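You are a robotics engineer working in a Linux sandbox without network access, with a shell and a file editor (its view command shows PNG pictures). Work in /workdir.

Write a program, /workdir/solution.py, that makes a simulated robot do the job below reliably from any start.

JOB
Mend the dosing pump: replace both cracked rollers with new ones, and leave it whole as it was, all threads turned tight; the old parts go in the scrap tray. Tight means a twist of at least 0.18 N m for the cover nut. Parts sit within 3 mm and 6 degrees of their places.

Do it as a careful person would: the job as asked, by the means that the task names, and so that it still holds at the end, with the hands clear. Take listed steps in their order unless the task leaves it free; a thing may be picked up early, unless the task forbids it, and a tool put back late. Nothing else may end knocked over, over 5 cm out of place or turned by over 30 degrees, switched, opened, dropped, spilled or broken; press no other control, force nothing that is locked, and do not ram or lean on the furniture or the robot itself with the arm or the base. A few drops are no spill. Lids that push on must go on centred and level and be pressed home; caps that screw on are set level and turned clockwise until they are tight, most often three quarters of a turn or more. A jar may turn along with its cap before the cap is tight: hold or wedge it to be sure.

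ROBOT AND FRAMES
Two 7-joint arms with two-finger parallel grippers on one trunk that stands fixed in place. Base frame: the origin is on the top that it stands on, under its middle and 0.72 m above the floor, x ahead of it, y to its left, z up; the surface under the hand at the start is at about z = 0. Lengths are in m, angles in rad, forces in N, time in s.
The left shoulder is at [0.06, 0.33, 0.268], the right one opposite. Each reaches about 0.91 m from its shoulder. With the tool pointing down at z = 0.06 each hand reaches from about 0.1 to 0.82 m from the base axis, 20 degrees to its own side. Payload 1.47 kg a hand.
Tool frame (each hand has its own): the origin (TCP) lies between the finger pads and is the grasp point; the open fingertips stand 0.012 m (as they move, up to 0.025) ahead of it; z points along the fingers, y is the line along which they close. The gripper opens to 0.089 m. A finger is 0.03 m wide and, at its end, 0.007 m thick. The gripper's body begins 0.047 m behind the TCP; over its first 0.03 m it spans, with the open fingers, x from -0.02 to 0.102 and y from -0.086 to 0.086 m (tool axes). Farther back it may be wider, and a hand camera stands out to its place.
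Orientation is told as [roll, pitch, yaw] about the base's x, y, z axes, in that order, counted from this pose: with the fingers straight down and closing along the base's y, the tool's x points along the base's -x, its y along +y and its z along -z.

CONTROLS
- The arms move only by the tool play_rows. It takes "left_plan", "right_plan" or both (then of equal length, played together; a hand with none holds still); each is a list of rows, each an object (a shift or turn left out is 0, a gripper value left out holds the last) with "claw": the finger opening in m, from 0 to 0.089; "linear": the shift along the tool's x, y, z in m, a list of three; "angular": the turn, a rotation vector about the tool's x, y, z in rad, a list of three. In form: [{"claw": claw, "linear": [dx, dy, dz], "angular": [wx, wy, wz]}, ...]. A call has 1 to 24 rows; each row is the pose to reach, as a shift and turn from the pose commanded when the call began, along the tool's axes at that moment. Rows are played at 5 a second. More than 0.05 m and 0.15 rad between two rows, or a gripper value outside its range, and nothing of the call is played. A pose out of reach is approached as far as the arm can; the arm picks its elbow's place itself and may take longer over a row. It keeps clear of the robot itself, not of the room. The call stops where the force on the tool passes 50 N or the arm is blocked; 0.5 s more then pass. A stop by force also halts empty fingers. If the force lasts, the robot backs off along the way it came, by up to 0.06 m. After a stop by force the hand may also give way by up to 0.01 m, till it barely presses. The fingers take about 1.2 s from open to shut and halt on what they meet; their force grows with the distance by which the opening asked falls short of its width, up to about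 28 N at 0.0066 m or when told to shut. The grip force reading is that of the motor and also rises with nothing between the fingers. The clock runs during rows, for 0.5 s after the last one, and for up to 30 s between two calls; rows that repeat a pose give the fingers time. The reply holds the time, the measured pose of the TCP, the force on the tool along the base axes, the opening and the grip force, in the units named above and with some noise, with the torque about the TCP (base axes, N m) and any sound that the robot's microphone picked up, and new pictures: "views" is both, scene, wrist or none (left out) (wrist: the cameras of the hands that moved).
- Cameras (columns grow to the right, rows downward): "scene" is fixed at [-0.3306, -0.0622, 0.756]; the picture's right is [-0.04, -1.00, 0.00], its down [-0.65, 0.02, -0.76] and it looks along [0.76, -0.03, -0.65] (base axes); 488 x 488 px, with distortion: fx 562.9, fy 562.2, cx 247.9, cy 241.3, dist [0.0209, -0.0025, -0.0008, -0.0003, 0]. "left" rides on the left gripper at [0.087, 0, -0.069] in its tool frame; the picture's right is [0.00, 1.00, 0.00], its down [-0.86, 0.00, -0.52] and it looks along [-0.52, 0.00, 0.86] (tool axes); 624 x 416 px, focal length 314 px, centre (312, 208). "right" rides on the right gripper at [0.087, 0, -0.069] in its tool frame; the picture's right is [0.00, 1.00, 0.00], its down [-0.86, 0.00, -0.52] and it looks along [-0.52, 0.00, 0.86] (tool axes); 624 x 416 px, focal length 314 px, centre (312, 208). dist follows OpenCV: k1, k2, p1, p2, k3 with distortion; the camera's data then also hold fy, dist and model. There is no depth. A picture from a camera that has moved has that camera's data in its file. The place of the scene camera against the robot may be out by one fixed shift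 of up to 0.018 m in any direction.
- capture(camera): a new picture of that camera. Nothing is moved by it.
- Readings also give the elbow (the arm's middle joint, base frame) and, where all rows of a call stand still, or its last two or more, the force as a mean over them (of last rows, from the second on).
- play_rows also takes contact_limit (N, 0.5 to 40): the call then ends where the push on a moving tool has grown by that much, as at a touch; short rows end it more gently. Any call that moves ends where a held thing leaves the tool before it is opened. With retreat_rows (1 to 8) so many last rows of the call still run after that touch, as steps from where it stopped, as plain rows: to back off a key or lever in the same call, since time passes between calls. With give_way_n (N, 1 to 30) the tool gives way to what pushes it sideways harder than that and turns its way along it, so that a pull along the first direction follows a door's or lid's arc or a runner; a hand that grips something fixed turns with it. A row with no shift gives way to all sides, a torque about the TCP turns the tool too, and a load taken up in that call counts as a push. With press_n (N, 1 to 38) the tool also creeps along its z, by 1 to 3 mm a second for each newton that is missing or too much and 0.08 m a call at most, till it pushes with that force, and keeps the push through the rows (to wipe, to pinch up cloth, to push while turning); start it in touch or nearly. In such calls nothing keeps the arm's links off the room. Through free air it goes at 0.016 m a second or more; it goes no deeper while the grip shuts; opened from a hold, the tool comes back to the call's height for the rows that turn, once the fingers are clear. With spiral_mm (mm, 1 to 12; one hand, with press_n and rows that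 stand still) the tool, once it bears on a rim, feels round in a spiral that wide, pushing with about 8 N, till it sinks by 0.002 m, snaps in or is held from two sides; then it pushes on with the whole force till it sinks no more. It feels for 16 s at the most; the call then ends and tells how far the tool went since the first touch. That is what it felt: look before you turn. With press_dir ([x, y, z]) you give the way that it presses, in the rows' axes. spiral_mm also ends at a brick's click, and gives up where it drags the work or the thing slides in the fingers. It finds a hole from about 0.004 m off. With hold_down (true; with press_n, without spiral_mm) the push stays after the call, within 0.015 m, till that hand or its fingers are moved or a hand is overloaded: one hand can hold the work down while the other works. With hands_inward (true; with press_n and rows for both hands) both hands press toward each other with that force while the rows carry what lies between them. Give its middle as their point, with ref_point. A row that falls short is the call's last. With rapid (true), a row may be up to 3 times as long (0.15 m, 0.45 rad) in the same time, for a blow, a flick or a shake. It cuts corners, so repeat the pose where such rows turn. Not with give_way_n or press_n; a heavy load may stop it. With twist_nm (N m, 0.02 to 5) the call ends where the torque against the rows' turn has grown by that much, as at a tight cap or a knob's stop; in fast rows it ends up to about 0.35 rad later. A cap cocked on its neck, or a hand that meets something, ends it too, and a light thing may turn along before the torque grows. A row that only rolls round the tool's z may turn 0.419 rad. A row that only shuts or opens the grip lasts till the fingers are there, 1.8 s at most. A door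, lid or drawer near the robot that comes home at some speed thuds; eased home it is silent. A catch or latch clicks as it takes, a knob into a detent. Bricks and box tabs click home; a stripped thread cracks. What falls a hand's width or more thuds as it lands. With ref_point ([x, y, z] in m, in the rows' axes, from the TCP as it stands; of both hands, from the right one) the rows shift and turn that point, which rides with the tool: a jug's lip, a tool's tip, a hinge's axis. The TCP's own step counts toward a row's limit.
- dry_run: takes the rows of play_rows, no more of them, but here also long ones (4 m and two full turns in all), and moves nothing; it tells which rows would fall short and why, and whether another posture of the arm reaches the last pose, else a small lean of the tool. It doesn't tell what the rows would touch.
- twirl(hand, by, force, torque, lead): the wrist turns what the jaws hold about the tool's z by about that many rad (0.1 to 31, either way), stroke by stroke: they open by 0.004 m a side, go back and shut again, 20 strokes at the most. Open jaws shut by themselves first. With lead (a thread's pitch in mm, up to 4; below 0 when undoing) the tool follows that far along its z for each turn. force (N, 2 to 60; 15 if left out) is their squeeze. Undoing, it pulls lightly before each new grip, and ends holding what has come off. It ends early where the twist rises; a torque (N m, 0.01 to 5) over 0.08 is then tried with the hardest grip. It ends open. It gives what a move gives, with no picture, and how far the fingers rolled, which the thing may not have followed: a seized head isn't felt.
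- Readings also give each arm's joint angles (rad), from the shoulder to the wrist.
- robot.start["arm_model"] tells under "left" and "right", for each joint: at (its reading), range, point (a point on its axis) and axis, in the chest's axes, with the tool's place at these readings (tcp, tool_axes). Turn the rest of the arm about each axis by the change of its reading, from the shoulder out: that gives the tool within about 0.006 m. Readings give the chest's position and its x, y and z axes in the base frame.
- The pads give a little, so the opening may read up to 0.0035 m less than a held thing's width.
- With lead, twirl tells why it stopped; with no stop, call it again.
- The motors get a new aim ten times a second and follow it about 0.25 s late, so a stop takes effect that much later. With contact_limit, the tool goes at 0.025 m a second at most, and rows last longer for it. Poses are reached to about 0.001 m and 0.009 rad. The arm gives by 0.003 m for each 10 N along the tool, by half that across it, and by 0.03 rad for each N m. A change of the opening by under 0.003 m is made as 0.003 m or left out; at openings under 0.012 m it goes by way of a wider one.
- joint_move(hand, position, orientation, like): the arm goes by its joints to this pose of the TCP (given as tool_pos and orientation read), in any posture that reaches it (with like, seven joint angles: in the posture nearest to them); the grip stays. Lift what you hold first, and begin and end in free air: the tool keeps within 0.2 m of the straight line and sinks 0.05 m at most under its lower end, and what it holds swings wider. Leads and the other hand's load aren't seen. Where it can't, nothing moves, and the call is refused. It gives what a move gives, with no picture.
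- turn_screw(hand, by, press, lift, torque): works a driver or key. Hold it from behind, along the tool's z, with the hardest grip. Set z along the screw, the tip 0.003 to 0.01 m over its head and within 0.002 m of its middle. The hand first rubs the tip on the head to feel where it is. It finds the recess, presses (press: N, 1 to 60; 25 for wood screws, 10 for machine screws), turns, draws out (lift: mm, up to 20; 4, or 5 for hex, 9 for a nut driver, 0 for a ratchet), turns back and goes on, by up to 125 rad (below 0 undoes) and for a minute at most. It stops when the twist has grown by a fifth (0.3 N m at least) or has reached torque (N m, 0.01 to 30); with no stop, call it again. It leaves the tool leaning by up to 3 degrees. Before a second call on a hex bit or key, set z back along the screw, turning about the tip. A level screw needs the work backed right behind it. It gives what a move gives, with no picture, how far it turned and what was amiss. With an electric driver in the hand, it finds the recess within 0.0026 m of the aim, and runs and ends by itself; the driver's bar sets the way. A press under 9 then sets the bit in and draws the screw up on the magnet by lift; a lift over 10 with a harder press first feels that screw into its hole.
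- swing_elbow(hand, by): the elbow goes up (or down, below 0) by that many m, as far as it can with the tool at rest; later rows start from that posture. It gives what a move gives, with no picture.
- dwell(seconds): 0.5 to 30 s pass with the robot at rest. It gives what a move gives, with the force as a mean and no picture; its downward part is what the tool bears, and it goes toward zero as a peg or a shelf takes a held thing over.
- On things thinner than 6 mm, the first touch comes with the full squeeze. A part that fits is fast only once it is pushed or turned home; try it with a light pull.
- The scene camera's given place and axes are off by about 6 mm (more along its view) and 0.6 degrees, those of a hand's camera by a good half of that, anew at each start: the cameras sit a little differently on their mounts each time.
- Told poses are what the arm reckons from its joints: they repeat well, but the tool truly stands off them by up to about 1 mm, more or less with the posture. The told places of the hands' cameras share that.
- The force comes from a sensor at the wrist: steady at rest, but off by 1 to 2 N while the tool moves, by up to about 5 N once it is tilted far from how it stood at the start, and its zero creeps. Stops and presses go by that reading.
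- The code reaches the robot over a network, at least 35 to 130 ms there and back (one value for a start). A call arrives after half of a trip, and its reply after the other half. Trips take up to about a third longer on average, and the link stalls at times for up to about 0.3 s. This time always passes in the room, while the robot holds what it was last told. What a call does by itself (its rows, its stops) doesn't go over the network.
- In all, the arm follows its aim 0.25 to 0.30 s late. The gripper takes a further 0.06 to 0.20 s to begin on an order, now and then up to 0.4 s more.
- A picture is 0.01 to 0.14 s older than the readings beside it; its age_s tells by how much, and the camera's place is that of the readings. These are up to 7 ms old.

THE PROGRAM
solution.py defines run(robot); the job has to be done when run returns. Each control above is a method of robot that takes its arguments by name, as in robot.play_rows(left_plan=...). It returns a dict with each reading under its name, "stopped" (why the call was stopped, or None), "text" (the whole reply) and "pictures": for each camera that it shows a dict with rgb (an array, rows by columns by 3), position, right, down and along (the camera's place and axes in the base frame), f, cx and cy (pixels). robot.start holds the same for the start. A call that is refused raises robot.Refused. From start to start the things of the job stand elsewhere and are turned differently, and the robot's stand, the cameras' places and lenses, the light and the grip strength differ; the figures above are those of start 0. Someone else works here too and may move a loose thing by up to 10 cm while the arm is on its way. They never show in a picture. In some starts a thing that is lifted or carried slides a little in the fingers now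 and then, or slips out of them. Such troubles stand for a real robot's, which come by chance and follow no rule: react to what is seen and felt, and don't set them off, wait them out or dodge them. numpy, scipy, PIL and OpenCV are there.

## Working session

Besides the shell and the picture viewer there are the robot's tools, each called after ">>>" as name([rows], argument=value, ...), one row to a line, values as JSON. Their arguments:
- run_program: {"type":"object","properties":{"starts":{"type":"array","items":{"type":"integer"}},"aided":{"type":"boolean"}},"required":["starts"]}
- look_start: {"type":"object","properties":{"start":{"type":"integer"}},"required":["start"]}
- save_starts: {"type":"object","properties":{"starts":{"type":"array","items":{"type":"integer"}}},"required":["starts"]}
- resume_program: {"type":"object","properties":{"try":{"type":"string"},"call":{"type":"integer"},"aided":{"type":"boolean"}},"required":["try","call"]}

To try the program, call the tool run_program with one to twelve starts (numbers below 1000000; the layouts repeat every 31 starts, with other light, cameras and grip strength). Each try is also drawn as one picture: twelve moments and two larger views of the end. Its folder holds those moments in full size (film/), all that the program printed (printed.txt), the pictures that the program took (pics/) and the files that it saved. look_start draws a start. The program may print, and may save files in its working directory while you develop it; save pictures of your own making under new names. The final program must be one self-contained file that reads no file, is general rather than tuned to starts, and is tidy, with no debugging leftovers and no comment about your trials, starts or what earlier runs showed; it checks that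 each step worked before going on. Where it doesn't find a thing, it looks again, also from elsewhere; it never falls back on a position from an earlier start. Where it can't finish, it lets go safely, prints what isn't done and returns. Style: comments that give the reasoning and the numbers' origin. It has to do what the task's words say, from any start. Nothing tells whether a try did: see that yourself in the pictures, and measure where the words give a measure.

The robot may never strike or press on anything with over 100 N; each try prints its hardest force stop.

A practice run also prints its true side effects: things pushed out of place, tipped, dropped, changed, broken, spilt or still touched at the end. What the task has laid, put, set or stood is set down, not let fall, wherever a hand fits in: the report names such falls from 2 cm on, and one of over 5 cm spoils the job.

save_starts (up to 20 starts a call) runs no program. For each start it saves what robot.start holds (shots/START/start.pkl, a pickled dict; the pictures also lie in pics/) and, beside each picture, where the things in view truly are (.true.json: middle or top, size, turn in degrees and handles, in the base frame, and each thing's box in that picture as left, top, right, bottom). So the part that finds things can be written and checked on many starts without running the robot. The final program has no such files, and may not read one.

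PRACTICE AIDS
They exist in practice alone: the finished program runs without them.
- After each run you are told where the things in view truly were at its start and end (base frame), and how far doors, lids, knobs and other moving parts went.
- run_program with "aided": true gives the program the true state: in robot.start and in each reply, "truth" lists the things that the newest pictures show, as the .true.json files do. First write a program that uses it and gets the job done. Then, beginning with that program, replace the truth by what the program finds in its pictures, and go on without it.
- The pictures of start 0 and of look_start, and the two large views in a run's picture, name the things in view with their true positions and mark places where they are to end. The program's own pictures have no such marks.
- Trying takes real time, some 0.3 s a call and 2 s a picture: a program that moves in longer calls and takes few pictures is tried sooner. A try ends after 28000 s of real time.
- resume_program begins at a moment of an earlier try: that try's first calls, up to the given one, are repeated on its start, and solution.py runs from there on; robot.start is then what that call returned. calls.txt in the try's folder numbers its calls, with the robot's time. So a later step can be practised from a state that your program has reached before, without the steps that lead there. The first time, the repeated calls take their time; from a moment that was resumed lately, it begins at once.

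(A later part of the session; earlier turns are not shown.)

```bash
cd /workdir && sed -n 400,760p dev/flow.py
```

```text
    def measure_pump(self):
        """Looks at the pump closely from opposite sides, which gives its place and the camera's true mount."""
        views, aside = [], at(unit(self.other.bearing(self.pump.place)), 0)
        for turns in ((1, 0.5, 1.5), (-1, -0.5, -1.5), (0, 2), (2, 0)):
            poses = [Pose(self.pump.point(0, 0, 0.19) + shift * aside, self.pump.yaw + turn * np.pi / 2)
                     for shift in (0, 0.04) for turn in turns]
            try:
                self.approach([pose for pose in poses if abs(self.arm.wrist_for(pose)) < WRIST_END], 0, 0.045)
            except NoWay:
                continue
            views.append(self.look())
            if len(views) >= 2:
                pump, mount, share = fit_pump(views, self.pump, np.zeros(6), 1.0, (20, 10, 5, 3, 3))
                if share > 0.55:
                    self.pump, self.arm.mount = Pump(pump.place, pump.yaw + np.pi * (pump.facing(views) < 0)), mount
                    return
        raise Failure("the pump's place could not be measured")

    def list_parts(self):
        """The closed pump's parts, at the heights of this model."""
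        pump = self.pump

        def part(name, kind, u, v, top, rise, turn=0.0):
            self.parts.append(Part(name, kind, pump.point(u, v, top), pump.yaw + turn, "pump", pump.point(u, v, top), rise))
            return self.parts[-1]

        self.nuts = [part("nut", NUT, side * Pump.STUD, 0, 0.127, 0.020) for side in (-1, 1)]
        self.cover = part("cover", COVER, 0, 0, 0.125, 0.082, np.pi / 2)
        self.cap = part("rotor cap", CAP, 0, Pump.ROTOR, 0.101, 0.020)
        self.bar = part("rotor bar", BAR, 0, Pump.ROTOR, 0.087, 0.027)
        self.old_rollers = [part("cracked roller", OLD_ROLLER, side * Pump.PIN, Pump.ROTOR, 0.077, 0.041) for side in (-1, 1)]

    def loose(self, views, kind, skip=None):
        """Sightings on the bench, best first, that are neither a known thing, nor print, nor twice the same."""
        taken = [solid for solid in self.solids(skip) if solid.top[2] > 0.04] + self.trunk
        taken += [solid for part in self.parts if part is not skip and part.kind is kind for solid in part.solids()]
        found = []
        for seen in sorted((seen for view in views for seen in sightings(view, kind, skip and skip.floor)),
                           key=lambda seen: -seen.share):
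            if (all(solid.beside(seen.top) > 0.002 for solid in taken)
                    and all(np.linalg.norm(seen.top - other.top) > max(0.015, kind.radius) for other in found)
                    and (self.map is None or self.map.look_up(self.map.in_clutter, seen.top) < 0.025)):
                found.append(seen)
        return found

    def survey(self):
        """Finds the tray and the new rollers, and maps the free bench."""
        for view in self.views:
            view.set_mount(self.arm.mount)
        lookouts = [(0.02, -0.02), (-0.3, -0.02), (-0.12, -0.12), (0.05, 0.15), (-0.45, 0.05), (0.08, -0.17), (-0.15, 0.1),
                    (-0.35, -0.15)]
        pump_parts = self.parts
        for count, view in enumerate(self.looks([self.pump.point(u, v, 0) for u, v in lookouts])):
            self.views.append(view)
            if count == 0:
                continue
            self.map, self.parts = None, pump_parts
            trays = self.loose(self.views, TRAY)[:1]
            known = self.solids() + self.trunk + [Solid(seen.top, seen.yaw, TRAY.half) for seen in trays]
            self.map = BenchMap(self.views, known, self.pump)
            rollers = self.loose(self.views, NEW_ROLLER)[:2]
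            if trays and len(rollers) == 2:
                self.tray = Part("scrap tray", TRAY, trays[0].top, trays[0].yaw, "bench")
                self.new_rollers = [Part("new roller", NEW_ROLLER, seen.top, self.pump.yaw, "bench", old.seat, old.rise)
                                    for seen, old in zip(rollers, self.old_rollers)]
                self.parts = pump_parts + [self.tray] + self.new_rollers
                spots = self.free_spots(self.cover)
                if spots:  # the largest part has the first choice
                    self.cover.spot = Solid(at(spots[0][0], COVER.tall), spots[0][1], COVER.base)
                    return
        raise Failure("there is no room on the bench for the cover" if self.tray else
                      "the scrap tray and two new rollers were not all found")

    def free_spots(self, part):
        """(place, heading, cost) on the bare bench with room for a part and the fingers; roomy and near to the pump first."""
        kind, bench = part.kind, self.map
        kept = [other.spot for other in self.parts if other is not part and other.spot and other.where == "pump"]
        things = self.solids(part) + kept + [Solid(self.tray.top, self.tray.yaw, TRAY.half)]
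        gaps = np.min([solid.beside(bench.cells) for solid in things] + [-bench.in_unknown], axis=0)
        trunk = np.min([solid.beside(bench.cells) for solid in self.trunk], axis=0)
        # An arm folds to 0.2 m and, lifting, stretches to 0.69 m; the bench ends 0.37 m before the pump.
        strain = np.max([np.abs(np.linalg.norm(bench.cells[..., :2] - arm.shoulder, axis=2) - 0.445)
                         for arm in (self.arm, self.main_arm)], axis=0)
        handy = (strain < 0.215) & (trunk > 0.09) & (np.abs(self.pump.local(bench.cells)[..., 1]) < 0.26)
        cramped = np.maximum(0.13 - trunk, 0) + np.maximum(0.15 - bench.cells[..., 0], 0) + np.maximum(strain - 0.16, 0)
        way = np.linalg.norm(bench.cells[..., :2] - self.pump.place, axis=2) + 3 * cramped
        yaws, costs = np.radians([0] if kind.round else range(0, 180, 15)), []
        for yaw in yaws:
            foot = Solid(np.zeros(3), yaw, kind.base or kind.half, kind.radius if kind.round else 0)
            gap, room, even_room, from_trunk = (bench.least_under(image, foot)
                                                for image in (gaps, bench.room, bench.even_room, trunk))
            # On the mat's edge a small part would lean; the cover does so by 1.4 degrees only.
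            cost = way + (0.2 if kind is COVER else 0.8) * (even_room < 0.007) + 10 * np.maximum(0.045 - gap, 0)
            costs.append(np.where(handy & (gap > 0.012) & (room > 0) & (from_trunk > 0.02), cost, np.inf))
        costs, spots = np.dstack(costs), []
        for _ in range(20):
            cell = np.unravel_index(np.argmin(costs), costs.shape)[:2]
            spots += [(bench.cells[cell], yaws[k], costs[cell][k]) for k in np.argsort(costs[cell]) if costs[cell][k] < np.inf]
            costs[np.linalg.norm(bench.cells - bench.cells[cell], axis=2) < 0.035] = np.inf
        return spots

    def recognise(self, part, view):
        """Takes the part's place from the picture, if that shows it standing within the 10 cm that it may be moved, or so."""
        near = [seen for seen in self.loose([view], part.kind, part) if np.linalg.norm(seen.top - part.top) < 0.13]
        if not near:  # its patch may run into a neighbour's, or a lean spoil some of its outline
            near = [seen for seen in [settle(view, part.kind, part.top, part.yaw)] if seen.share > 0.6]
        if near:
            seen = min(near, key=lambda seen: np.linalg.norm(seen.top - part.top))
            if np.linalg.norm(seen.top - part.top) > 0.008:
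                part.floor = None
            part.stand(seen.top, seen.yaw)
        return bool(near)

    def clearance(self, points, part):
        """How far points are from the bench and from the known things other than this part."""
        return np.min([solid.distance(points) for solid in self.solids(part) + self.trunk] + [points[..., 2] - MAT / 2], axis=0)

    def resting(self, part, ray, axes):
        """How a part that is turned this way comes to rest when it is let down along a ray (points, downward)."""
        kind, lie = part.kind, Lie(np.zeros(3), axes)
        sunk = -lie.points(kind.skin, kind)[:, 2].min()
        return Lie(ray[np.argmax(np.append(self.clearance(ray - [0, 0, sunk], part)[:-1], 0) <= 0)], axes)

    @staticmethod
    def doubt(part, place):
        """What speaks against a find, in merit: few things get farther than 15 cm, and the fingers may have been there."""
        return (2 * max(np.linalg.norm(place[:2] - part.top[:2]) - 0.15, 0)
                + 0.3 * sum(np.linalg.norm(place - other) < 0.02 for other in part.in_vain))

    def suspects(self, part, view):
        """Where a picture from above shows something like the part, as (merit, place, ray to it), the likeliest first."""
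        kind, examination, found = part.kind, Examination([view], part.kind), []
        twins = [other.top for other in self.parts if other is not part and other.kind is kind and other.solids()]
        standing = [view.project(seen.top) for seen in self.loose([view], kind, part)]
        for pixel in standing + list(peaks(patches(view, kind, view.place[2] - 0.04), 0.2)[:60]):
            ray = view.on_plane(pixel, np.arange(0.17, 0.004, -0.001)[:, None])  # nothing rests higher than a perched cover
            place = self.resting(part, ray, np.eye(3)).middle
            if (place[2] < ray[0, 2] and self.pump.owns(place) and np.linalg.norm(place - view.place) < 0.6
                    and self.map.look_up(self.map.in_clutter, place) < 0.03
                    and all(np.linalg.norm(place[:2] - top[:2]) > 1.2 * kind.radius for top in twins)):
                starts = [self.resting(part, ray, axes) for axes in attitudes(kind)]
                found.append((examination.best(starts, 4 if kind.round else 8).merit - self.doubt(part, place), place, ray))
        return sorted(found, key=lambda suspect: -suspect[0])

    def examine(self, part, views, ray):
        """How the part lies, by close pictures, if it is somewhere on this ray."""
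        kind, examination, free = part.kind, Examination(views, part.kind), self.clearance(ray, part)
        likely = sum(view.at_points(patches(view, kind, 0.17 + kind.radius), ray) for view in views)
        middle = ray[np.argmax(likely - 20 * np.maximum(free - kind.tall, 0) - 9 * (free < 0))]  # not in the air, not in a thing
        starts = [self.resting(part, ray, axes) for axes in attitudes(kind)]
        starts += [examination.nestled(Lie(middle, axes)) for axes in attitudes(kind)]
        if np.linalg.norm(ray - part.seat, axis=1).min() < 0.03:
            starts.append(Lie(part.seat - [0, 0, kind.height / 2], turned(part.seat_yaw)))
        return examination.top_up(examination.best(starts, 8 if kind.round else 12))

    def lookouts(self, place):
        """Pictures from over a place, first with the camera over it and then the hand, and from all along the bench."""
        yield from self.looks([place + [0.09, 0, 0], place], 0.3)
        along = ((-0.15, 0), (0.08, 0), (-0.35, 0), (-0.15, -0.17), (-0.15, 0.15), (0.08, 0.18), (0.08, -0.17))
        yield from self.looks([self.pump.point(u, v, 0) for u, v in along])

    def search(self, part):
        """Finds a part wherever and however it lies.

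        A part in clear sight has a merit of 1.35 or more, one half hidden about 1.1, and look-alikes mostly less than 1.
        So a doubtful find counts only when a few more pictures have shown nothing better.
        """
        part.where, part.floor, tried, best = "lost", None, [], Lie(None, None)
        for count, view in enumerate(self.lookouts(part.top)):
            fresh = ((place, ray) for merit, place, ray in self.suspects(part, view)
                     if merit > max(best.merit - 0.3, 0.7) and all(np.linalg.norm(place - other) > 0.02 for other in tried))
            for place, ray in islice(fresh, 3):
                views = self.look_closely(part, place)
                tried += [place] * bool(views)
                lie = self.examine(part, views + [view] * (len(views) < 2), ray)
                merit = lie.merit - self.doubt(part, lie.middle) - (0 if views else 0.6)  # one picture flatters
                best = max(best, lie._replace(merit=merit), key=lambda lie: lie.merit)
                if best.merit > 1.3:
                    break
            if best.merit > max(1.3 - 0.1 * count, 1.0):
                break
        if best.merit < 0.85:
            raise Failure("the %s is not to be seen" % part.name)
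        self.note_lie(part, best)

    @staticmethod
    def note_lie(part, lie):
        """Tells from its lie whether a part is in its seat, stands on the bench or is astray."""
        kind, lowest = part.kind, lie.points(part.kind.skin, part.kind)[:, 2].min()
        # Its height is what the pictures tell least well, but it cannot hover over the bench or be sunk in it.
        if lowest < 0.008:
            lie = lie._replace(middle=lie.middle + [0, 0, np.clip(lowest, 0, MAT + 0.002) - lowest])
        if kind.round:  # the grips count from a level x axis
            lie = lie._replace(axes=Rot.from_euler("xz", [lie.tilt, heading(lie.axes[:, 2:]) + np.pi / 2]).as_matrix())
        elif lie.axes[:2, 0] @ unit(part.yaw) < 0:
            lie = lie._replace(axes=lie.axes * [-1, -1, 1])
        part.lie, part.where, top = lie, "astray", lie.points(np.zeros(3), kind)
        off = top - part.seat - [0, 0, np.clip(top[2] - part.seat[2], 0, THREAD) * (kind is NUT)]
        askew = 0 if kind.round else abs(np.sin(heading(lie.axes) - part.seat_yaw))
        if lie.tilt < 0.15 and np.linalg.norm(off) < 0.0035 and askew < 0.15:
            part.top, part.yaw, part.where = top - off, part.seat_yaw, "pump"
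        elif lie.tilt < 0.12 and lowest < MAT + 0.002 and not part.missed:
            part.stand(at(top, kind.tall + MAT / 2), heading(lie.axes))

    def find_tray(self):
        """Looks for the tray anew; what is in it has gone along."""
        tray = self.tray
        top, yaw = tray.top, tray.yaw
        if not any(self.recognise(tray, view) for view in self.lookouts(top)):
            raise Failure("the scrap tray is not to be seen")
        for part in self.parts:
            if part.where == "tray":
                part.top = tray.top + turned(tray.yaw - yaw) @ (part.top - top)

    def shows(self, part, top, yaw):
        """Whether a new picture shows the part within 4 mm of that place."""
        seen = settle(self.look(), part.kind, top, yaw)
        return seen.share > 0.4 and np.linalg.norm(seen.top - top) < 0.004


# ---------------------------------------------------------------- the job

class Mechanic(Surveyor):
    """The steps of the job."""

    # -------- taking and laying down

    def seat_poses(self, part, lift=0.0):
        """Grips at a part's seat. The fingers close across the rotor, where the pump has room for them."""
        if part.kind is NUT:
            poses = [self.arm.with_wrist(part.seat, wrist) for wrist in (0, 0.8, -0.8, 1.6, -1.6, 2.3, -2.3)]
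        elif part is self.held and not part.kind.round:
            poses = [Pose(part.seat, part.seat_yaw - part.turn + turn) for turn in ((0, np.pi) if part.kind is BAR else (0,))]
        else:
            poses = sorted((Pose(part.seat, part.seat_yaw + turn) for turn in (0, np.pi)),
                           key=lambda pose: abs(self.arm.wrist_for(pose)))
        offset = part.offset if part is self.held else [0, 0, part.kind.hold]
        return [pose.moved_to(part.seat + [0, 0, lift] - pose.axes @ offset) for pose in poses]

    def take_out(self, part):
        """Takes a part that is not screwed on straight up out of the pump."""
        pose = self.approach(self.seat_poses(part), HOVER, part.kind.width + 0.013)
        self.lower_round(part, pose)
        self.close_on(part)
        if self.back_off(part.rise, step=0.005, contact_limit=25):  # the cap pops at under 10 N
            self.go([pose], step=0.005, contact_limit=5)
            self.let_go("pump")
            raise Failure("the %s does not come off" % part.name)

    def hover_over(self, part):
        """Goes to HOVER short of the best grip on a part that stands on the bench, and returns that grip's pose.

        A round part in a corner is gripped with a lean and little play; any other as it was in the pump.
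        """
        kind = part.kind
        if kind.round:
            leans = [(0.0, 0.0)] + [(pitch, shift) for pitch in (-0.35, -0.55, 0.5, 0.9) for shift in (0.0, -0.007, 0.007)]
            choices = [(grip_pose(kind, part.top, yaw, pitch, shift), 0.3 * abs(shift))
                       for yaw in np.radians(range(0, 360, 10)) for pitch, shift in leans]
        else:
            choices = [(grip_pose(kind, part.top, part.yaw + turn), -0.01 * np.cos(turn + part.turn)) for turn in (0, np.pi)]
        return self.open_over(part, choices, kind.width)

    def open_over(self, part, choices, width):
        """Goes to HOVER short of the best of these grips with 9 mm of play for each finger, or else with 4 mm."""
        try:
            return self.approach(self.ranked(choices, width + 0.018, part), HOVER, width + 0.018)
        except NoWay:
            return self.approach(self.ranked(choices, width + 0.008, part), HOVER, width + 0.008)

    def pick_up(self, part):
        """Takes a part from the bench. It may be moved at any time, so it is looked at from above and between the fingers."""
        for _ in range(6):
            pose = self.hover_over(part)
            top, yaw, view = part.top, part.yaw, self.look()
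            if not self.recognise(part, view):
                break
            if np.linalg.norm(part.top - top) < 0.008 and abs(part.yaw - yaw) < 0.2:
                pose = pose._replace(place=pose.place + part.top - top, yaw=pose.yaw + part.yaw - yaw)
                self.go([pose.backed(0.03)], step=0.01)
                self.lower_round(part, pose)
                if self.shows(part, part.top, part.yaw):
                    self.close_on(part)
                    # With its foot on the mat's edge a small part leans by up to 20 degrees, and stays so in the fingers.
                    if part.floor is None and part.kind is not COVER and 0.12 < mat_share(view, part.kind, part.top) < 0.6:
                        part.true_grip = False
                    self.back_off(0.02, step=0.007)
                    return
                self.back_off(HOVER, step=0.015)
        part.lose()

    def gather(self, part):
        """Takes a part that lies anyhow, and lifts it straight up, clear of any pin or stud that it may have caught on."""
        for width, choices in any_grips(part.kind, part.lie):
            try:
                pose = self.open_over(part, choices, width)
                break
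            except NoWay:
                continue
        else:
            raise NoWay("the fingers cannot get at the " + part.name)
        self.lower_round(part, pose)
        self.close_on(part, width)
        if self.go([pose.moved_to(pose.place + [0, 0, part.rise])], step=0.005, contact_limit=15):
            self.go([pose], step=0.005, contact_limit=5)
            self.let_go("lost")
            raise Failure("the %s is stuck" % part.name)

    def fetch(self, part):
        """Has the other hand bring a part that the working hand cannot get at."""
        self.change_hands()
        try:
            for _ in range(4):
                if part.where in ("bench", "astray", "lost"):
                    self.next_step(part)(part)
        finally:
            self.empty_hand()
            self.change_hands()

    def next_step(self, part):
        """The step from wherever the part is toward having it in the fingers or, from there, upright on the bench."""
        return {"pump": self.unscrew if part.kind is NUT else self.take_out, "bench": self.pick_up, "astray": self.gather,
                "lost": self.search, "hand": self.lay_aside}[part.where]

    def advance(self, part):
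        try:
            self.next_step(part)(part)
        except NoWay:
            if part.where not in ("bench", "astray"):
                raise
            self.fetch(part)

    def set_down(self, pose, where):
        """Lowers the held part from over the pose until it stands, and lets go."""
        part = self.held
        # The pose is for the bench itself; on the mat the part stands 3 mm sooner, having slid perhaps 10 mm sooner.
        self.lower(pose.moved_to(pose.place - [0, 0, 0.005]), 3, 0.010)
        short = self.arm.pose.place[2] - pose.place[2]
        if not -0.004 < short < 0.016:
            self.felt.append(Solid(at(pose.place, max(short, 0.01)), 0, (0.015, 0.015)))
            self.back_off(0.03)
            raise Failure("the %s does not come to stand where it should" % part.name)
        self.let_go(where)

    def standing_pose(self, place, yaw):
        """The pose that has the held part as upright as it can be, with it or a finger touching down at that place."""
        part = self.held
        pose = Pose(place, yaw, *part.lean)
        middle = pose.axes @ (part.offset - part.held_axes[:, 2] * part.kind.tall / 2)
        return pose.moved_to(place - at(middle, (self.outside(self.arm.width) @ pose.axes[2]).min()))

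    def set_down_at(self, places, opening, back):
        """Goes to `back` short of the best of these (place, yaw, cost) for the held part, and returns that pose."""
        poses = [(self.standing_pose(place, yaw), cost) for place, yaw, cost in places]
        choices = [(pose, cost + 0.001 * abs(self.arm.wrist_for(pose) - self.arm.wrist)) for pose, cost in poses]
        return self.approach(self.ranked(choices, opening, self.held), back)

    def lay_aside(self, part):
        places = [(spot, yaw, 0.05 * cost) for spot, along, cost in self.free_spots(part)
                  for yaw in (np.radians(range(0, 360, 20)) if part.kind.round else along - part.turn + np.array([0, np.pi]))]
        if not places:
```

```bash
cd /workdir && sed -n 760,1004p dev/flow.py; cat dev/debug.py dev/drop.py dev/lim.py
```

```text
        if not places:
            raise Failure("there is no room on the bench for the " + part.name)
        self.set_down(self.set_down_at(places, self.arm.width + 0.016, 0.025), "bench")
        part.floor = MAT * (part.top[2] - part.kind.tall > MAT / 2)
        if not part.true_grip:  # its place in the fingers told no height
            part.top[2], part.floor = part.kind.tall + MAT / 2, None
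        if part.overturned:  # stood up, it may have toppled again or be upside down
            part.where = "lost"

    def empty_hand(self):
        """Lays down what the hand still holds: on a free spot or, failing that, on whatever is right under it."""
        try:
            if self.held:
                self.lay_aside(self.held)
        except (Failure, self.robot.Refused):
            if self.held:
                self.lower(self.arm.aimed.at_height(0.02), 3)
                self.let_go("lost")

    def scrap(self, part):
        """Sets an old roller down in the tray, whose floor is 4 mm thick."""
        tray = self.tray
        for _ in range(4):
            places = [(tray.top + turned(tray.yaw) @ [x, y, 0.004 - TRAY.tall], yaw, 0.01 * np.hypot(x, y))
                      for x in np.linspace(-0.045, 0.045, 5) for y in np.linspace(-0.03, 0.03, 3)
                      for yaw in np.radians(range(0, 360, 30))]
            pose = self.set_down_at(places, self.arm.width + 0.013, 0.11)
            seen = settle(self.look(), TRAY, tray.top, tray.yaw, (8, 4, 3))
            if seen.share > 0.45 and np.linalg.norm(seen.top - tray.top) < 0.006:
                self.go([pose.backed(0.035)])
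                self.set_down(pose, "tray")
                return self.check_scrapped(part)
            self.find_tray()
        raise Failure("the scrap tray is never where it was last seen")

    def in_tray(self, part):
        tray = self.tray
        return Solid(tray.top, tray.yaw, TRAY.half).beside(part.place) < 0 and part.place[2] < tray.top[2] + 0.005

    def check_scrapped(self, part):
        """Makes sure, if need be from other sides, that the roller has stayed in the tray."""
        if not self.shows(part, part.top, part.yaw):
            self.search(part)
            if not self.in_tray(part):
                raise Failure("the %s is not in the scrap tray" % part.name)
            part.top, part.where = at(part.place, 0.031), "tray"

    # -------- putting in

    def check_grip(self, part):
        """A part that has slid in the fingers would miss its pin; in a true grip it is seen within 1.5 mm."""
        pose = self.arm.pose
        top = pose.place + pose.axes @ part.offset
        seen = settle(self.look(), part.kind, top, pose.yaw + part.turn, (12, 6, 3))
        if seen.share > 0.6 and np.linalg.norm(seen.top - top) > 0.0035:
            raise Failure("the %s has slid in the fingers" % part.name)

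    def put_in(self, part):
        """Lowers the held part onto its pins, shaft or studs, down to its seat; a nut to where its thread begins."""
        lift = THREAD * (part.kind is NUT)
        pose = self.approach(self.seat_poses(part, lift), part.rise)
        self.check_grip(part)
        self.arm.heard = ""
        short = self.lower(pose.backed(-0.002), 4, 0.005) - 0.002
        for _ in range(2):
            if short > 0.0025:  # it stands on a tip; the chamfers lead in from 1.5 mm, a spiral from 4 mm
                self.arm.press(6, 5, spiral_mm=4)
                self.check_load()
                short = self.arm.pose.place[2] - pose.place[2]
        # On a tip a part stands 6 mm high or more; in its seat it may seem 3 mm high if the mat was misjudged.
        if short > 0.0045 or (part.kind is CAP and not self.snap()):
            self.go([pose.backed(part.rise)], step=0.005)
            raise Failure("the %s does not go home" % part.name)
        self.let_go("pump")
        self.check_seat(part, lift)

    def snap(self):
        """Presses ever harder until the snap is heard."""
        for force in (12, 18, 24):
            self.arm.press(force, 8)
            self.check_load()
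            if "snap" in self.arm.heard:
                return True
        return False

    def check_seat(self, part, lift=0.0):
        """Makes sure, if need be from other sides, that the part has stayed where it was let go."""
        part.top, part.yaw = part.seat + [0, 0, lift], part.seat_yaw
        if not self.shows(part, part.top, part.yaw):
            self.search(part)
            if part.where != "pump":
                raise Failure("the %s is not in its seat" % part.name)

    # -------- the nuts

    def reach_for(self, nut):
        """Takes the open fingers to a nut on its stud. Returns the wrist's angles at the clockwise and the other end."""
        self.lower_round(nut, self.approach(self.seat_poses(nut, nut.top[2] - nut.seat[2]), HOVER, NUT.width + 0.012))
        ends = [self.arm.wrist - self.arm.free_roll(way) for way in (1, -1)]
        if ends[1] - ends[0] < 1.0:
            raise Failure("the hand has no room to turn at the nut")
        return ends

    def regrip(self, nut, wrist):
        """Opens by 4 mm a side, rolls back to that wrist angle and shuts again."""
        if self.held:
            self.held, nut.where = None, "pump"
            self.arm.grip(NUT.width + 0.008)
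        self.arm.roll(self.arm.wrist - wrist)
        self.close_on(nut)

    def screw(self, nut, angle, **options):
        nut.top[2] -= self.arm.roll(angle, LEAD, **options) * LEAD / (2 * np.pi)

    def unscrew(self, nut):
        clockwise, anticlockwise = self.reach_for(nut)
        for _ in range(80):
            self.regrip(nut, clockwise)
            self.screw(nut, self.arm.wrist - anticlockwise)
            risen = nut.top[2] - nut.seat[2]
            if risen > THREAD + 0.0002:
                here = self.arm.aimed
                if not self.back_off(0.004, step=0.001, contact_limit=5):
                    self.back_off(nut.rise, step=0.005)
                    return
                self.go([here])
            if risen > 2 * THREAD:
                break
        self.let_go("pump")
        nut.top = nut.seat + [0, 0, THREAD / 2]
        raise Failure("the nut does not come off")

    def wind_up(self, nut, end, zero, twists):
        """Turns on in steps, noting the twist after each, until the nut is tight, the stroke ends or nothing bears.

        Tight is the 0.18 N m asked for and three times a reading's noise, thrice over. The pads let the nut
        slip at 0.3 to 0.45 N m, so with a weak grip ten steps of slipping over 0.23 N m have to do.
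        """
        idle = 0
        for _ in range(int((self.arm.wrist - end) / 0.15)):
            self.screw(nut, 0.15)
            twists.append(self.arm.read("ft_torque")[2] - zero)
            over = lambda least: sum(twist > least for twist in twists)
            if over(0.28) >= 3 or (over(0.23) >= 3 and over(0.15) >= 10):
                return True
            idle = 0 if twists[-1] > 0.1 else idle + 1
            if idle > 7:
                break
        return False

    def tighten(self, nut):
        clockwise, anticlockwise = self.reach_for(nut)
        zero, twists = np.mean([self.robot.dwell(seconds=0.5)[self.arm.side + "_ft_torque"][2] for _ in range(3)]), []
        for _ in range(80):
            self.regrip(nut, anticlockwise)
            bears = max(twists[-3:], default=0) > 0.1
            if not bears:
                self.screw(nut, self.arm.wrist - clockwise, twist_nm=0.1)
            if (bears or self.arm.reply["stopped"]) and self.wind_up(nut, clockwise, zero, twists):
                self.let_go("pump")
                return self.check_seat(nut)
            if nut.top[2] < nut.seat[2] - 0.002:
                break
        self.let_go("pump")
        nut.top = nut.seat + [0, 0, THREAD / 2]
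        raise Failure("the nut turns without getting tight")

    # -------- whole steps

    def remove(self, part):
        for _ in range(14):
            self.advance(part)
            if part.where == "bench":
                return
        raise Failure("the %s cannot be laid away" % part.name)

    def discard(self, part):
        for _ in range(14):
            if part.where == "hand":
                return self.scrap(part)
            try:
                self.advance(part)
            except NoWay:  # one that has fallen into a corner of the tray may as well stay there
                if not self.in_tray(part):
                    raise
                part.top, part.where = at(part.place, 0.031), "tray"
                return None
        raise Failure("the %s cannot be gripped" % part.name)

    def fit(self, part):
        for _ in range(14):
            if part.where == "hand" and part.true_grip:
                part.true_grip = False  # if this fails, the next try begins with a new grip
                self.put_in(part)
                return self.tighten(part) if part.kind is NUT else None
            self.advance(part)
        raise Failure("the %s cannot be gripped from above" % part.name)

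    def attempt(self, step, *arguments):
        """Does a step, and again from the state that it was left in if it fails."""
        for left in range(4, -1, -1):
            try:
                return step(*arguments)
            except (Failure, self.robot.Refused) as why:
                if not left:
                    raise
                print("Trying again:", why)

    def prepare(self):
        """The left hand, which starts over the work, does the job unless a nut lies beyond its reach."""
        side = self.arm.aim[1]
        self.attempt(self.find_pump, [(0.25, side), (0.25, side - 0.15), (0.4, side - 0.1), (0.3, side + 0.2), (0.5, side + 0.1)])
        if max(np.linalg.norm(top[:2] - self.arm.shoulder) for _, top, _ in self.pump.marks()) > 0.69:
            self.change_hands()
            self.main_arm = self.arm
            self.attempt(self.find_pump, [self.pump.point(u, v, 0) for u, v in ((-0.03, -0.02), (0.05, 0), (-0.1, 0.05))])
        else:
            self.park(self.other)
        self.attempt(self.measure_pump)
        self.list_parts()
        self.survey()
        return ([(self.remove, part) for part in self.nuts + [self.cover, self.cap, self.bar]]
                + [(self.discard, part) for part in self.old_rollers]
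                + [(self.fit, part) for part in self.new_rollers + [self.bar, self.cap, self.cover] + self.nuts])

    def leave(self):
        self.empty_hand()
        self.withdraw()


def run(robot):
    mechanic, steps = Mechanic(robot), None
    try:
        steps = mechanic.prepare()
        while steps:
            mechanic.attempt(*steps[0])
            del steps[0]
        print("The pump is mended.")
    except (Failure, robot.Refused) as why:
        print("Stopped:", why)
        print("Not done:", ", ".join("%s %s" % (step.__name__, part.name) for step, part in steps) if steps else "the whole job")
    try:
        mechanic.leave()
    except (Failure, robot.Refused) as why:
        print("The hand could not be taken clear:", why)

# ---- practice only: logging and hard limits on a try ----
import time as _time, traceback as _tb, json as _json
GUARD_N,GUARD_S=globals().get('GUARD_N',900),globals().get('GUARD_S',1800)
class _Abort(BaseException): pass
_S={'t':0,'n':0,'truth':{},'dry':0,'pic':0,'m':None}
def _log(*a): print('[%d %.0fs]'%(_S['n'],_S['t']),*a)
def _r(x,k=1000,d=1): return np.round(np.asarray(x,float)*k,d).tolist()
import os as _os, random as _random
_START=int((re.findall(r'start(\d+)',_os.getcwd()) or [0])[0]); _RND=_random.Random(_START)
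DROP=globals().get('DROP',lambda part,n,rnd:False)   # whether the n-th carry of this part is dropped
def _maybe_drop(kw):
    m=_S['m']; part=getattr(m,'held',None)
    if not part or 'press_n' in kw: return False
    key=[x for x in kw if 'plan' in x][0]; rows=kw[key]; c=_S.get('carry')
    if c is None or c['grip'] is not part.held_axes: c=_S['carry']={'grip':part.held_axes,'z':m.arm.aim[2],'left':None}
    for j,row in enumerate(rows):
        z=(m.arm.aim+m.arm.aim_axes@np.array(row.get('linear',[0,0,0.])))[2]
        if c['left'] is None and z>c['z']+0.03:
            part.carries=getattr(part,'carries',0)+1
            c['left']=_RND.randint(0,14) if DROP(part,part.carries,_RND) else 1e9
        if c['left'] is not None:
            c['left']-=1
            if c['left']<0:
                c['left']=1e9; rows=[dict(r) for r in (rows+rows[-1:]*4)[:min(j+5,24)]]
                for r in rows[j:]: r['claw']=min(m.arm.width+0.012,0.089)
                kw[key]=rows; _log('  TESTDROP',part.name,'z',_r(z)); return True
    return False
class _Guard:
    def __init__(s,robot,calls,secs):
        s._r=robot; s._calls=calls; s._end=_time.time()+secs; s.start=robot.start; s.Refused=robot.Refused
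    def __getattr__(s,k):
        f=getattr(s._r,k)
        def g(*a,**kw):
            _S['n']+=1
            if _S['n']>s._calls or _time.time()>s._end: raise _Abort()
            dropped=k=='play_rows' and _maybe_drop(kw)
            try:
                r=f(*a,**kw)
                if dropped:
                    _S['n']+=1; key=[x for x in kw if 'plan' in x][0]; r=f(**{key:[{'claw':0.0}]}); r['stopped']='test drop'
            except s.Refused as e: _log('REFUSED',k,e); raise
            _S['t']=r.get('t',_S['t'])
            if 'truth' in r and k=='capture': _S['truth']=r['truth']
            if k=='dry_run':
                _S['dry']+=1
                if 'short' in r['text']: _log('  dry',len(list(kw.values())[0]),r['text'][26:190])
            elif k=='capture':
                m=_S['m']; _log('  pic',_json.dumps({'p':_r(m.arm.pose.place,1,4),'o':_r(m.arm.read('orientation'),1,3),'w':m.arm.width}))
            else:
                if k in('swing_elbow','joint_move'): _log('  ',k,r[kw['hand']+'_joint angles'])
                sd=_S['m'].arm.side; t=r['text']; heard=[l for l in t.split('\n') if 'heard' in l or 'reach' in l]
                if r['stopped'] or heard: _log('  ',k,{a:b for a,b in kw.items() if 'plan' not in a},str(r['stopped'])[:75 if 'as much as' in str(r['stopped']) else 200],heard,'p',_r(r[sd+'_tool_pos']),'F',r[sd+'_contact_force'],'w',r[sd+'_grip_width'])
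            return r
        return g
_NAME={'nut':'cover nut','cover':'pump cover','rotor cap':'rotor cap','rotor bar':'rotor bar','cracked roller':'cracked roller','new roller':'roller','scrap tray':'scrap tray'}
def _true(part,top=None):
    top=part.top if top is None else top
    T=[t for t in _S['truth'] if t['name']==_NAME[part.name]]
    if not T: return 'no truth'
    t=min(T,key=lambda t:np.linalg.norm(np.array(t['centre'][:2])-top[:2]))
    return 'err %s tilt %s dyaw %.0f'%(_r(top-at(t['centre'],t['foot_top_z'][1])),t['tilt'],np.degrees(wrap(2*(part.yaw-np.radians(t['yaw'])+(np.pi/2 if part.kind in(COVER,TRAY) else 0)))/2))
def _wrap(cls,name,post=None,pre=True):
    f=getattr(cls,name,None)
    if f is None: return
    def g(self,*a,**kw):
        if pre: _log(name,*[x.name for x in a if isinstance(x,Part)])
        try: r=f(self,*a,**kw)
        except Failure as e:
            if pre: _log(' FAIL',name,e)
            raise
        if post:
            try: o=post(self,r,*a)
            except Exception as e: o='logerr %r'%e
            if not isinstance(o,str) or o: _log(' ',name,'->',str(o).replace('np.float64',''))
        return r
    setattr(cls,name,g)
def _pumperr(m,r,*a):
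    T=[t for t in _S['truth'] if t['name']=='pump cover']
    return _r(m.pump.place),round(m.pump.yaw,3),'err',[(_r(m.pump.place-t['centre'][:2]),round(wrap(m.pump.yaw-np.radians(t['yaw'])),3)) for t in T],'mount',_r(m.arm.mount,1,4),'gains',_r(m.arm.gains,1,3),m.arm.side
_wrap(Mechanic,'find_pump',_pumperr); _wrap(Mechanic,'measure_pump',_pumperr)
_wrap(Mechanic,'park',lambda m,r,a:(a.side,_r(a.pose.place),a.read('joint angles').tolist()))
_wrap(Mechanic,'survey',lambda m,r:[(_r(p.top,1000,0),_true(p)) for p in [m.tray]+m.new_rollers])
_wrap(Mechanic,'recognise',lambda m,r,p,v:(r,_r(p.top),_true(p)),False)
_wrap(Mechanic,'approach',lambda m,r,*a:(_r(r[0],1000,0),round(np.degrees(wrap(r[1]))),round(r[2],2),round(r[3],2),'room',_r(np.ravel(m.room([r],hand_points(m.arm.width),_S.get('skip'))),1000,0),'q',m.arm.read('joint angles').round(1).tolist()),False)
_settle=settle
def settle(view,kind,top,yaw,reaches=(7,4,3)):
    import sys
    r=_settle(view,kind,top,yaw,reaches); fn=sys._getframe(1).f_code.co_name
    if fn!='sightings':
        p=sys._getframe(1).f_locals.get('part'); p=_S['m'].tray if kind is TRAY else p
        _log('  seen',fn,_r(r.top-top),round(r.share,2),_true(p,top) if p else '')
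    return r
_wrap(Mechanic,'close_on',lambda m,r,p,*a:(_r(p.offset),_true(p),m.arm.width) if p.kind is not NUT or p.top[2]<.05 else '',False)
_wrap(Mechanic,'free_spots',lambda m,r,p:[(_r(a[:2],1000,0),round(np.degrees(b))) for a,b,c in r[:3]],False)
#,lambda m,r:m.read('joint angles').round(1).tolist() if 'elbow' in m.reply['text'][:60] else '',False)
_wrap(Mechanic,'lower',lambda m,r,*a:(_r(r),'F',m.arm.read('contact_force').tolist()),False)
_wrap(Mechanic,'reach_for',lambda m,r,*a:_r(r,1,2),False)
_wrap(Mechanic,'wind_up',lambda m,r,*a:(r,round(a[2],2),_r(a[3],1,2),_r(m.arm.pose.place),_r(a[0].top[2])),False)
_wrap(Arm,'roll',lambda m,r,*a:(round(r,2),'z',_r(m.pose.place[2]),'F',m.read('contact_force').tolist(),'T',m.read('ft_torque')[2],'w',m.width) if m.width<0.03 and abs(r)>.16 else '',False)
for _n in ('search','take_out','pick_up','lay_aside','scrap','put_in','fetch','unscrew','tighten','leave','gather','inspect'): _wrap(Mechanic,_n)
_wrap(Mechanic,'examine',lambda m,r,p,v,ray:(len(v),_r(r.middle,1000,0),'tilt',round(np.degrees(r.tilt)),'merit',round(r.merit,2),_true(p,r.middle)),False)
_wrap(Mechanic,'suspects',lambda m,r,p,v:[(_r(l,1000,0),round(q,2)) for q,l,_ in r[:4]],False)
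_wrap(Mechanic,'search',lambda m,r,p:(p.where,_r(p.place)),False)
_rk=Mechanic.ranked
def _rk2(self,c,o,skip=None,**k):
    _S['skip']=skip; t=_time.process_time(); r=_rk(self,c,o,skip,**k); _log('  ranked',len(r),'of',len(c),'%.1f s'%(_time.process_time()-t)); return r
Mechanic.ranked=_rk2
_init=Mechanic.__init__
def _i(self,robot): _init(self,robot); _S['m']=self
Mechanic.__init__=_i
_run=run
def run(robot):
    import signal,sys,io
    def _al(*a): raise _Abort()
    try:
        signal.signal(signal.SIGALRM,_al); signal.alarm(GUARD_S+120)
    except Exception as e: print('no alarm',e)
    t=_time.time(); out=sys.stdout; buf=open('log.txt','w',buffering=1); sys.stdout=buf
    try: _run(_Guard(robot,GUARD_N,GUARD_S))
    except _Abort: print('GUARD ABORT')
    except Exception: print('CRASH',_tb.format_exc())
    sys.stdout=out; buf.close()
    L=open('log.txt').read().split('\n')
    key=[l[:170] for l in L if not l.startswith('[') and l]
    print('\n'.join(key[-10:])); print('calls %d dry %d robot %.0f s wall %.0f s'%(_S['n'],_S['dry'],_S['t'],_time.time()-t))
GUARD_N,GUARD_S=1300,1700
def DROP(part,n,rnd): return n<=2 and rnd.random()<0.2
GUARD_N,GUARD_S=1000,1900
```

```bash
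cd /workdir && f(){ grep -v "pic {" runs/031_start$1/log.txt | awk '/ dry /{n++; if(n>2) next} !/ dry /{n=0} 1' | cut -c1-200; }; echo ==228; f 228 | awk '/TESTDROP rotor bar/{p=1} p' | head -50; echo ==258; f 258 | awk '/TESTDROP rotor bar/{p=1} p' | head -60
```

```text
==228
[206 408s]   TESTDROP rotor bar z 176.3
[207 413s]    play_rows {} test drop [] p [271.4, -250.5, 152.6] F [-0.8, 0.2, 0.0] w 0.0
[207 413s]  FAIL put_in the rotor bar slipped out of the fingers
Trying again: the rotor bar slipped out of the fingers
[207 413s] search rotor bar
[209 418s]   approach -> ([336.0, -202.0, 300.0], 0, 0.45, 0.0, 'room', [40.0, 40.0, 40.0], 'q', [0.7, 0.8, 0.7, 0.7, -0.1, 1.9, -2.0])
[210 418s]   suspects -> [([112.0, -276.0, 6.0], (1.64)), ([104.0, -272.0, 6.0], (1.59)), ([287.0, -247.0, 56.0], (0.68)), ([257.0, -251.0, 56.0], (0.63))]
[210 418s]   ranked 13 of 72 0.1 s
[211 418s]   dry 12 : row 8, 9, 10, 11, 12 (row 8: the arm would meet the other arm; short by 0.048 m and 0.0 rad; another posture of the arm reaches the last pose)
[212 418s]   dry 13 : row 7, 8, 9, 10, 11, 12, 13 (row 7: the arm would meet the other arm; short by 0.005 m and 0.017 rad; another posture of the arm reaches the last pose)
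[226 428s]    swing_elbow [0.581, -0.319, 0.365, 2.135, 0.117, 1.311, -0.105]
[226 428s]    swing_elbow {'hand': 'left', 'by': 0.15} None ['left hand out of reach, approached as far as the arm can: row 1'] p [270.1, 0.1, 300.3] F [-1.0, 0.4, -0.2] w 0.0401
[227 428s]   dry 15 : row 11, 12, 13, 14, 15 (row 11: the arm would meet the other arm; short by 0.048 m and 0.017 rad; another posture of the arm reaches the last pose)
[228 428s]   dry 14 : row 8, 9, 10, 11, 12, 13, 14 (row 8: the arm would meet the other arm; short by 0.006 m and 0.017 rad; another posture of the arm reaches the last pose)
[239 428s]   examine -> (1, [100.0, -275.0, -2.0], 'tilt', 31, 'merit', (1.62), 'err [-4.9, -2.7, -11.5] tilt 0 dyaw -58')
[239 428s]   ranked 4 of 72 0.2 s
[240 428s]   dry 14 : row 8, 9, 10, 11, 12, 13, 14 (row 8: the arm would meet the other arm; short by 0.013 m and 0.052 rad; another posture of the arm reaches the last pose)
[241 428s]   dry 15 : row 9, 10, 11, 12, 13, 14, 15 (row 9: the arm would meet the other arm; short by 0.01 m and 0.052 rad; another posture of the arm reaches the last pose)
[243 428s]   examine -> (1, [100.0, -275.0, -3.0], 'tilt', 29, 'merit', (1.64), 'err [-5.4, -2.7, -12.8] tilt 0 dyaw -58')
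[245 437s]   approach -> ([269.0, -245.0, 300.0], 0, 0.45, 0.0, 'room', [40.0, 40.0, 40.0], 'q', [0.9, 0.8, 0.5, 0.7, 0.1, 1.8, -1.9])
[246 437s]   suspects -> [([114.0, -278.0, 6.0], (1.55)), ([104.0, -272.0, 6.0], (1.54)), ([259.0, -248.0, 56.0], (0.8)), ([287.0, -246.0, 56.0], (0.64))]
[246 437s]   ranked 11 of 72 0.1 s
[247 437s]   dry 11 : row 7, 8, 9, 10, 11 (row 7: the arm would meet the other arm; short by 0.048 m and 0.0 rad; another posture of the arm reaches the last pose)
[248 437s]   dry 13 : row 7, 8, 9, 10, 11, 12, 13 (row 7: the arm would meet the other arm; short by 0.006 m and 0.052 rad; another posture of the arm reaches the last pose)
[260 446s]    swing_elbow [0.595, -0.323, 0.356, 2.14, 0.108, 1.304, -0.101]
[260 446s]    swing_elbow {'hand': 'left', 'by': 0.15} None ['left hand out of reach, approached as far as the arm can: row 1'] p [270.0, 0.1, 300.0] F [-0.5, 0.3, -0.2] w 0.0401
[261 446s]   dry 15 : row 11, 12, 13, 14, 15 (row 11: the arm would meet the other arm; short by 0.047 m and 0.0 rad; another posture of the arm reaches the last pose)
[262 446s]   dry 14 : row 8, 9, 10, 11, 12, 13, 14 (row 8: the arm would meet the other arm; short by 0.004 m and 0.017 rad; another posture of the arm reaches the last pose)
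[271 446s]   examine -> (1, [105.0, -273.0, 7.0], 'tilt', 19, 'merit', (1.58), 'err [0.1, -0.8, -2.7] tilt 0 dyaw -58')
[271 446s]   ranked 6 of 72 0.1 s
[272 446s]   dry 14 : row 8, 9, 10, 11, 12, 13, 14 (row 8: the arm would meet the other arm; short by 0.011 m and 0.052 rad; no clear posture reaches the last pose from here; it does w
[273 446s]   dry 15 : row 9, 10, 11, 12, 13, 14, 15 (row 9: the arm would meet the other arm; short by 0.007 m and 0.035 rad; another posture of the arm reaches the last pose)
[277 446s]   examine -> (1, [106.0, -273.0, 10.0], 'tilt', 19, 'merit', (1.57), 'err [0.9, -0.7, -0.4] tilt 0 dyaw -58')
[277 446s]   ranked 50 of 72 0.1 s
[279 455s]   approach -> ([259.0, -245.0, 170.0], 100, 0, 0.0, 'room', [40.0, 40.0, 40.0], 'q', [0.8, 0.6, 0.5, 1.5, -0.3, 1.2, 0.0])
[280 455s]   ranked 22 of 22 0.0 s
[282 458s]   approach -> ([262.0, -247.0, 170.0], 20, 0, 0.0, 'room', [33.0, 40.0, 40.0], 'q', [0.7, 0.7, 0.7, 1.5, -0.5, 1.2, -1.3])
[283 458s]   ranked 14 of 14 0.0 s
[284 460s]    swing_elbow [1.025, 0.543, 0.274, 1.487, -0.155, 1.134, -1.466]
[284 460s]    swing_elbow {'hand': 'left', 'by': 0.15} None ['left hand out of reach, approached as far as the arm can: row 1'] p [261.0, -247.0, 170.0] F [-0.8, 0.3, -0.2] w 0.0401
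[287 468s]   approach -> ([258.0, -250.0, 170.0], -120, 0, 0.0, 'room', [38.0, 40.0, 40.0], 'q', [1.5, 0.6, -0.4, 1.5, 0.2, 1.1, 2.2])
[288 468s]   examine -> (3, [269.0, -251.0, 59.0], 'tilt', 20, 'merit', (0.61), 'err [163.8, 21.3, 49.0] tilt 0 dyaw -58')
[291 480s]   approach -> ([261.0, -99.0, 360.0], 0, 0.45, 0.0, 'room', [40.0, 40.0, 40.0], 'q', [1.3, 0.2, -0.4, 1.4, 0.4, 1.8, -2.2])
[292 480s]   suspects -> [([110.0, -275.0, 6.0], (1.56)), ([105.0, -273.0, 6.0], (1.49)), ([286.0, -252.0, 56.0], (0.72)), ([260.0, -251.0, 56.0], (0.67))]
[292 480s]   ranked 12 of 72 0.2 s
[293 480s]   dry 14 : row 6, 7, 9, 10, 11, 12, 13, 14 (row 6: the arm would meet the other arm; short by 0.017 m and 0.07 rad; another posture of the arm reaches the last pose)
[294 480s]   dry 15 : row 7, 8, 9, 10, 11, 12, 13, 14, 15 (row 7: the arm would meet the other arm; short by 0.019 m and 0.105 rad; another posture of the arm reaches the last pose)
[304 480s]   examine -> (1, [112.0, -258.0, 39.0], 'tilt', 20, 'merit', (1.53), 'err [7.3, 13.8, 29.4] tilt 0 dyaw -58')
[304 480s]   ranked 4 of 72 0.1 s
[305 480s]   dry 15 : row 7, 8, 9, 10, 11, 12, 13, 14, 15 (row 7: the arm would meet the other arm; short by 0.031 m and 0.175 rad; no clear posture reaches the last pose from here; it
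==258
[281 503s]   TESTDROP rotor bar z 175.8
[282 508s]    play_rows {} test drop [] p [151.3, 28.6, 174.8] F [0.0, 0.5, 0.5] w 0.0
[282 508s]  FAIL put_in the rotor bar slipped out of the fingers
Trying again: the rotor bar slipped out of the fingers
[282 508s] search rotor bar
[285 515s]   approach -> ([241.0, 29.0, 300.0], 0, 0.45, 0.0, 'room', [40.0, 40.0, 40.0], 'q', [1.9, -0.4, -0.9, 2.1, 0.1, 1.6, -2.1])
[286 515s]   suspects -> [([279.0, -19.0, 6.0], (1.8)), ([270.0, -22.0, 6.0], (1.79)), ([152.0, 41.0, 56.0], (0.8)), ([152.0, 15.0, 56.0], (0.76))]
[286 515s]   ranked 68 of 72 0.1 s
[287 519s]    swing_elbow [1.71, -0.298, -0.796, 2.056, 0.155, 1.562, -2.197]
[287 519s]    swing_elbow {'hand': 'left', 'by': 0.15} None ['left hand out of reach, approached as far as the arm can: row 1'] p [241.4, 28.9, 300.2] F [-1.0, -0.5, 0.2] w 0.04
[289 522s]   approach -> ([281.0, -19.0, 120.0], 0, 0, 0.0, 'room', [40.0, 40.0, 40.0], 'q', [1.6, -0.0, -0.6, 2.4, -0.0, 0.8, -2.1])
[290 522s]   ranked 22 of 22 0.0 s
[292 526s]   approach -> ([279.0, -16.0, 120.0], 80, 0, 0.0, 'room', [36.0, 40.0, 40.0], 'q', [1.5, -0.0, -0.5, 2.4, -0.0, 0.8, -0.7])
[293 526s]   ranked 14 of 14 0.0 s
[295 529s]   approach -> ([276.0, -18.0, 120.0], 160, 0, 0.0, 'room', [40.0, 40.0, 40.0], 'q', [1.4, -0.0, -0.4, 2.4, -0.0, 0.8, 0.7])
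[296 529s]   examine -> (3, [269.0, -20.0, 9.0], 'tilt', 3, 'merit', (1.7), 'err [0.7, 0.6, -4.3] tilt 0 dyaw -22')
[296 529s]   search -> ('bench', [268.8, -20.6, 11.5])
[296 529s] pick_up rotor bar
[296 529s]   ranked 0 of 2 0.0 s
[296 529s]   ranked 0 of 2 0.0 s
[296 529s]  FAIL pick_up the left arm has no way there
[296 529s] fetch rotor bar
[298 534s]   approach -> ([276.0, -18.0, 300.0], 160, (0.0), (0.0), 'room', [40.0, 40.0, 40.0], 'q', [1.4, -0.2, -0.3, 2.1, -0.1, 1.3, 0.7])
[298 534s] park
[299 538s]   park -> ('left', [328.7, 598.6, 429.5], [0.792, -0.752, -0.911, 1.691, -0.607, 1.908, 1.342])
[299 538s] pick_up rotor bar
[299 538s]   ranked 0 of 2 0.0 s
[299 538s]   ranked 0 of 2 0.0 s
[299 538s]  FAIL pick_up the right arm has no way there
[301 540s]   approach -> ([306.0, -203.0, 429.0], -26, (-0.0), (0.0), 'room', [40.0, 40.0, 40.0], 'q', [0.5, -0.6, -0.0, 2.0, -0.0, 1.7, -2.2])
[301 540s] park
[302 541s]   park -> ('right', [295.9, -220.0, 429.9], [0.51, -0.654, -0.04, 2.023, -0.028, 1.77, -2.157])
[303 543s]    swing_elbow [-0.065, -0.337, -0.55, 1.738, -0.176, 1.691, 0.916]
[303 543s]    swing_elbow {'hand': 'left', 'by': 0.15} None ['left hand out of reach, approached as far as the arm can: row 1'] p [329.3, 598.3, 429.7] F [0.4, 0.3, 0.5] w 0.04
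[303 543s]  FAIL fetch the right arm has no way there
Trying again: the right arm has no way there
[303 543s] pick_up rotor bar
[303 543s]   ranked 0 of 2 0.0 s
[303 543s]   ranked 0 of 2 0.0 s
[303 543s]  FAIL pick_up the left arm has no way there
[303 543s] fetch rotor bar
[305 544s]   approach -> ([329.0, 598.0, 430.0], -92, (0.0), (0.0), 'room', [40.0, 40.0, 40.0], 'q', [-0.1, -0.3, -0.6, 1.7, -0.2, 1.7, 0.9])
[305 544s] park
[306 546s]   park -> ('left', [328.3, 599.2, 430.1], [-0.096, -0.326, -0.532, 1.733, -0.164, 1.695, 1.079])
[306 546s] pick_up rotor bar
[306 546s]   ranked 0 of 2 0.0 s
[306 546s]   ranked 0 of 2 0.0 s
[306 546s]  FAIL pick_up the right arm has no way there
[308 547s]   approach -> ([296.0, -220.0, 430.0], -29, (-0.0), (0.0), 'room', [40.0, 40.0, 40.0], 'q', [0.5, -0.7, -0.0, 2.0, -0.0, 1.8, -2.2])
[308 547s] park
[309 548s]   park -> ('right', [295.7, -219.8, 429.7], [0.499, -0.653, -0.035, 2.023, -0.023, 1.772, -2.126])
[309 548s]  FAIL fetch the right arm has no way there
Trying again: the right arm has no way there
[309 548s] pick_up rotor bar
[309 548s]   ranked 0 of 2 0.0 s
[309 548s]   ranked 0 of 2 0.0 s
[309 548s]  FAIL pick_up the left arm has no way there
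[309 548s] fetch rotor bar
[311 550s]   approach -> ([329.0, 599.0, 430.0], -82, (-0.0), (-0.0), 'room', [40.0, 40.0, 40.0], 'q', [-0.1, -0.3, -0.5, 1.7, -0.2, 1.7, 1.1])
[311 550s] park
```

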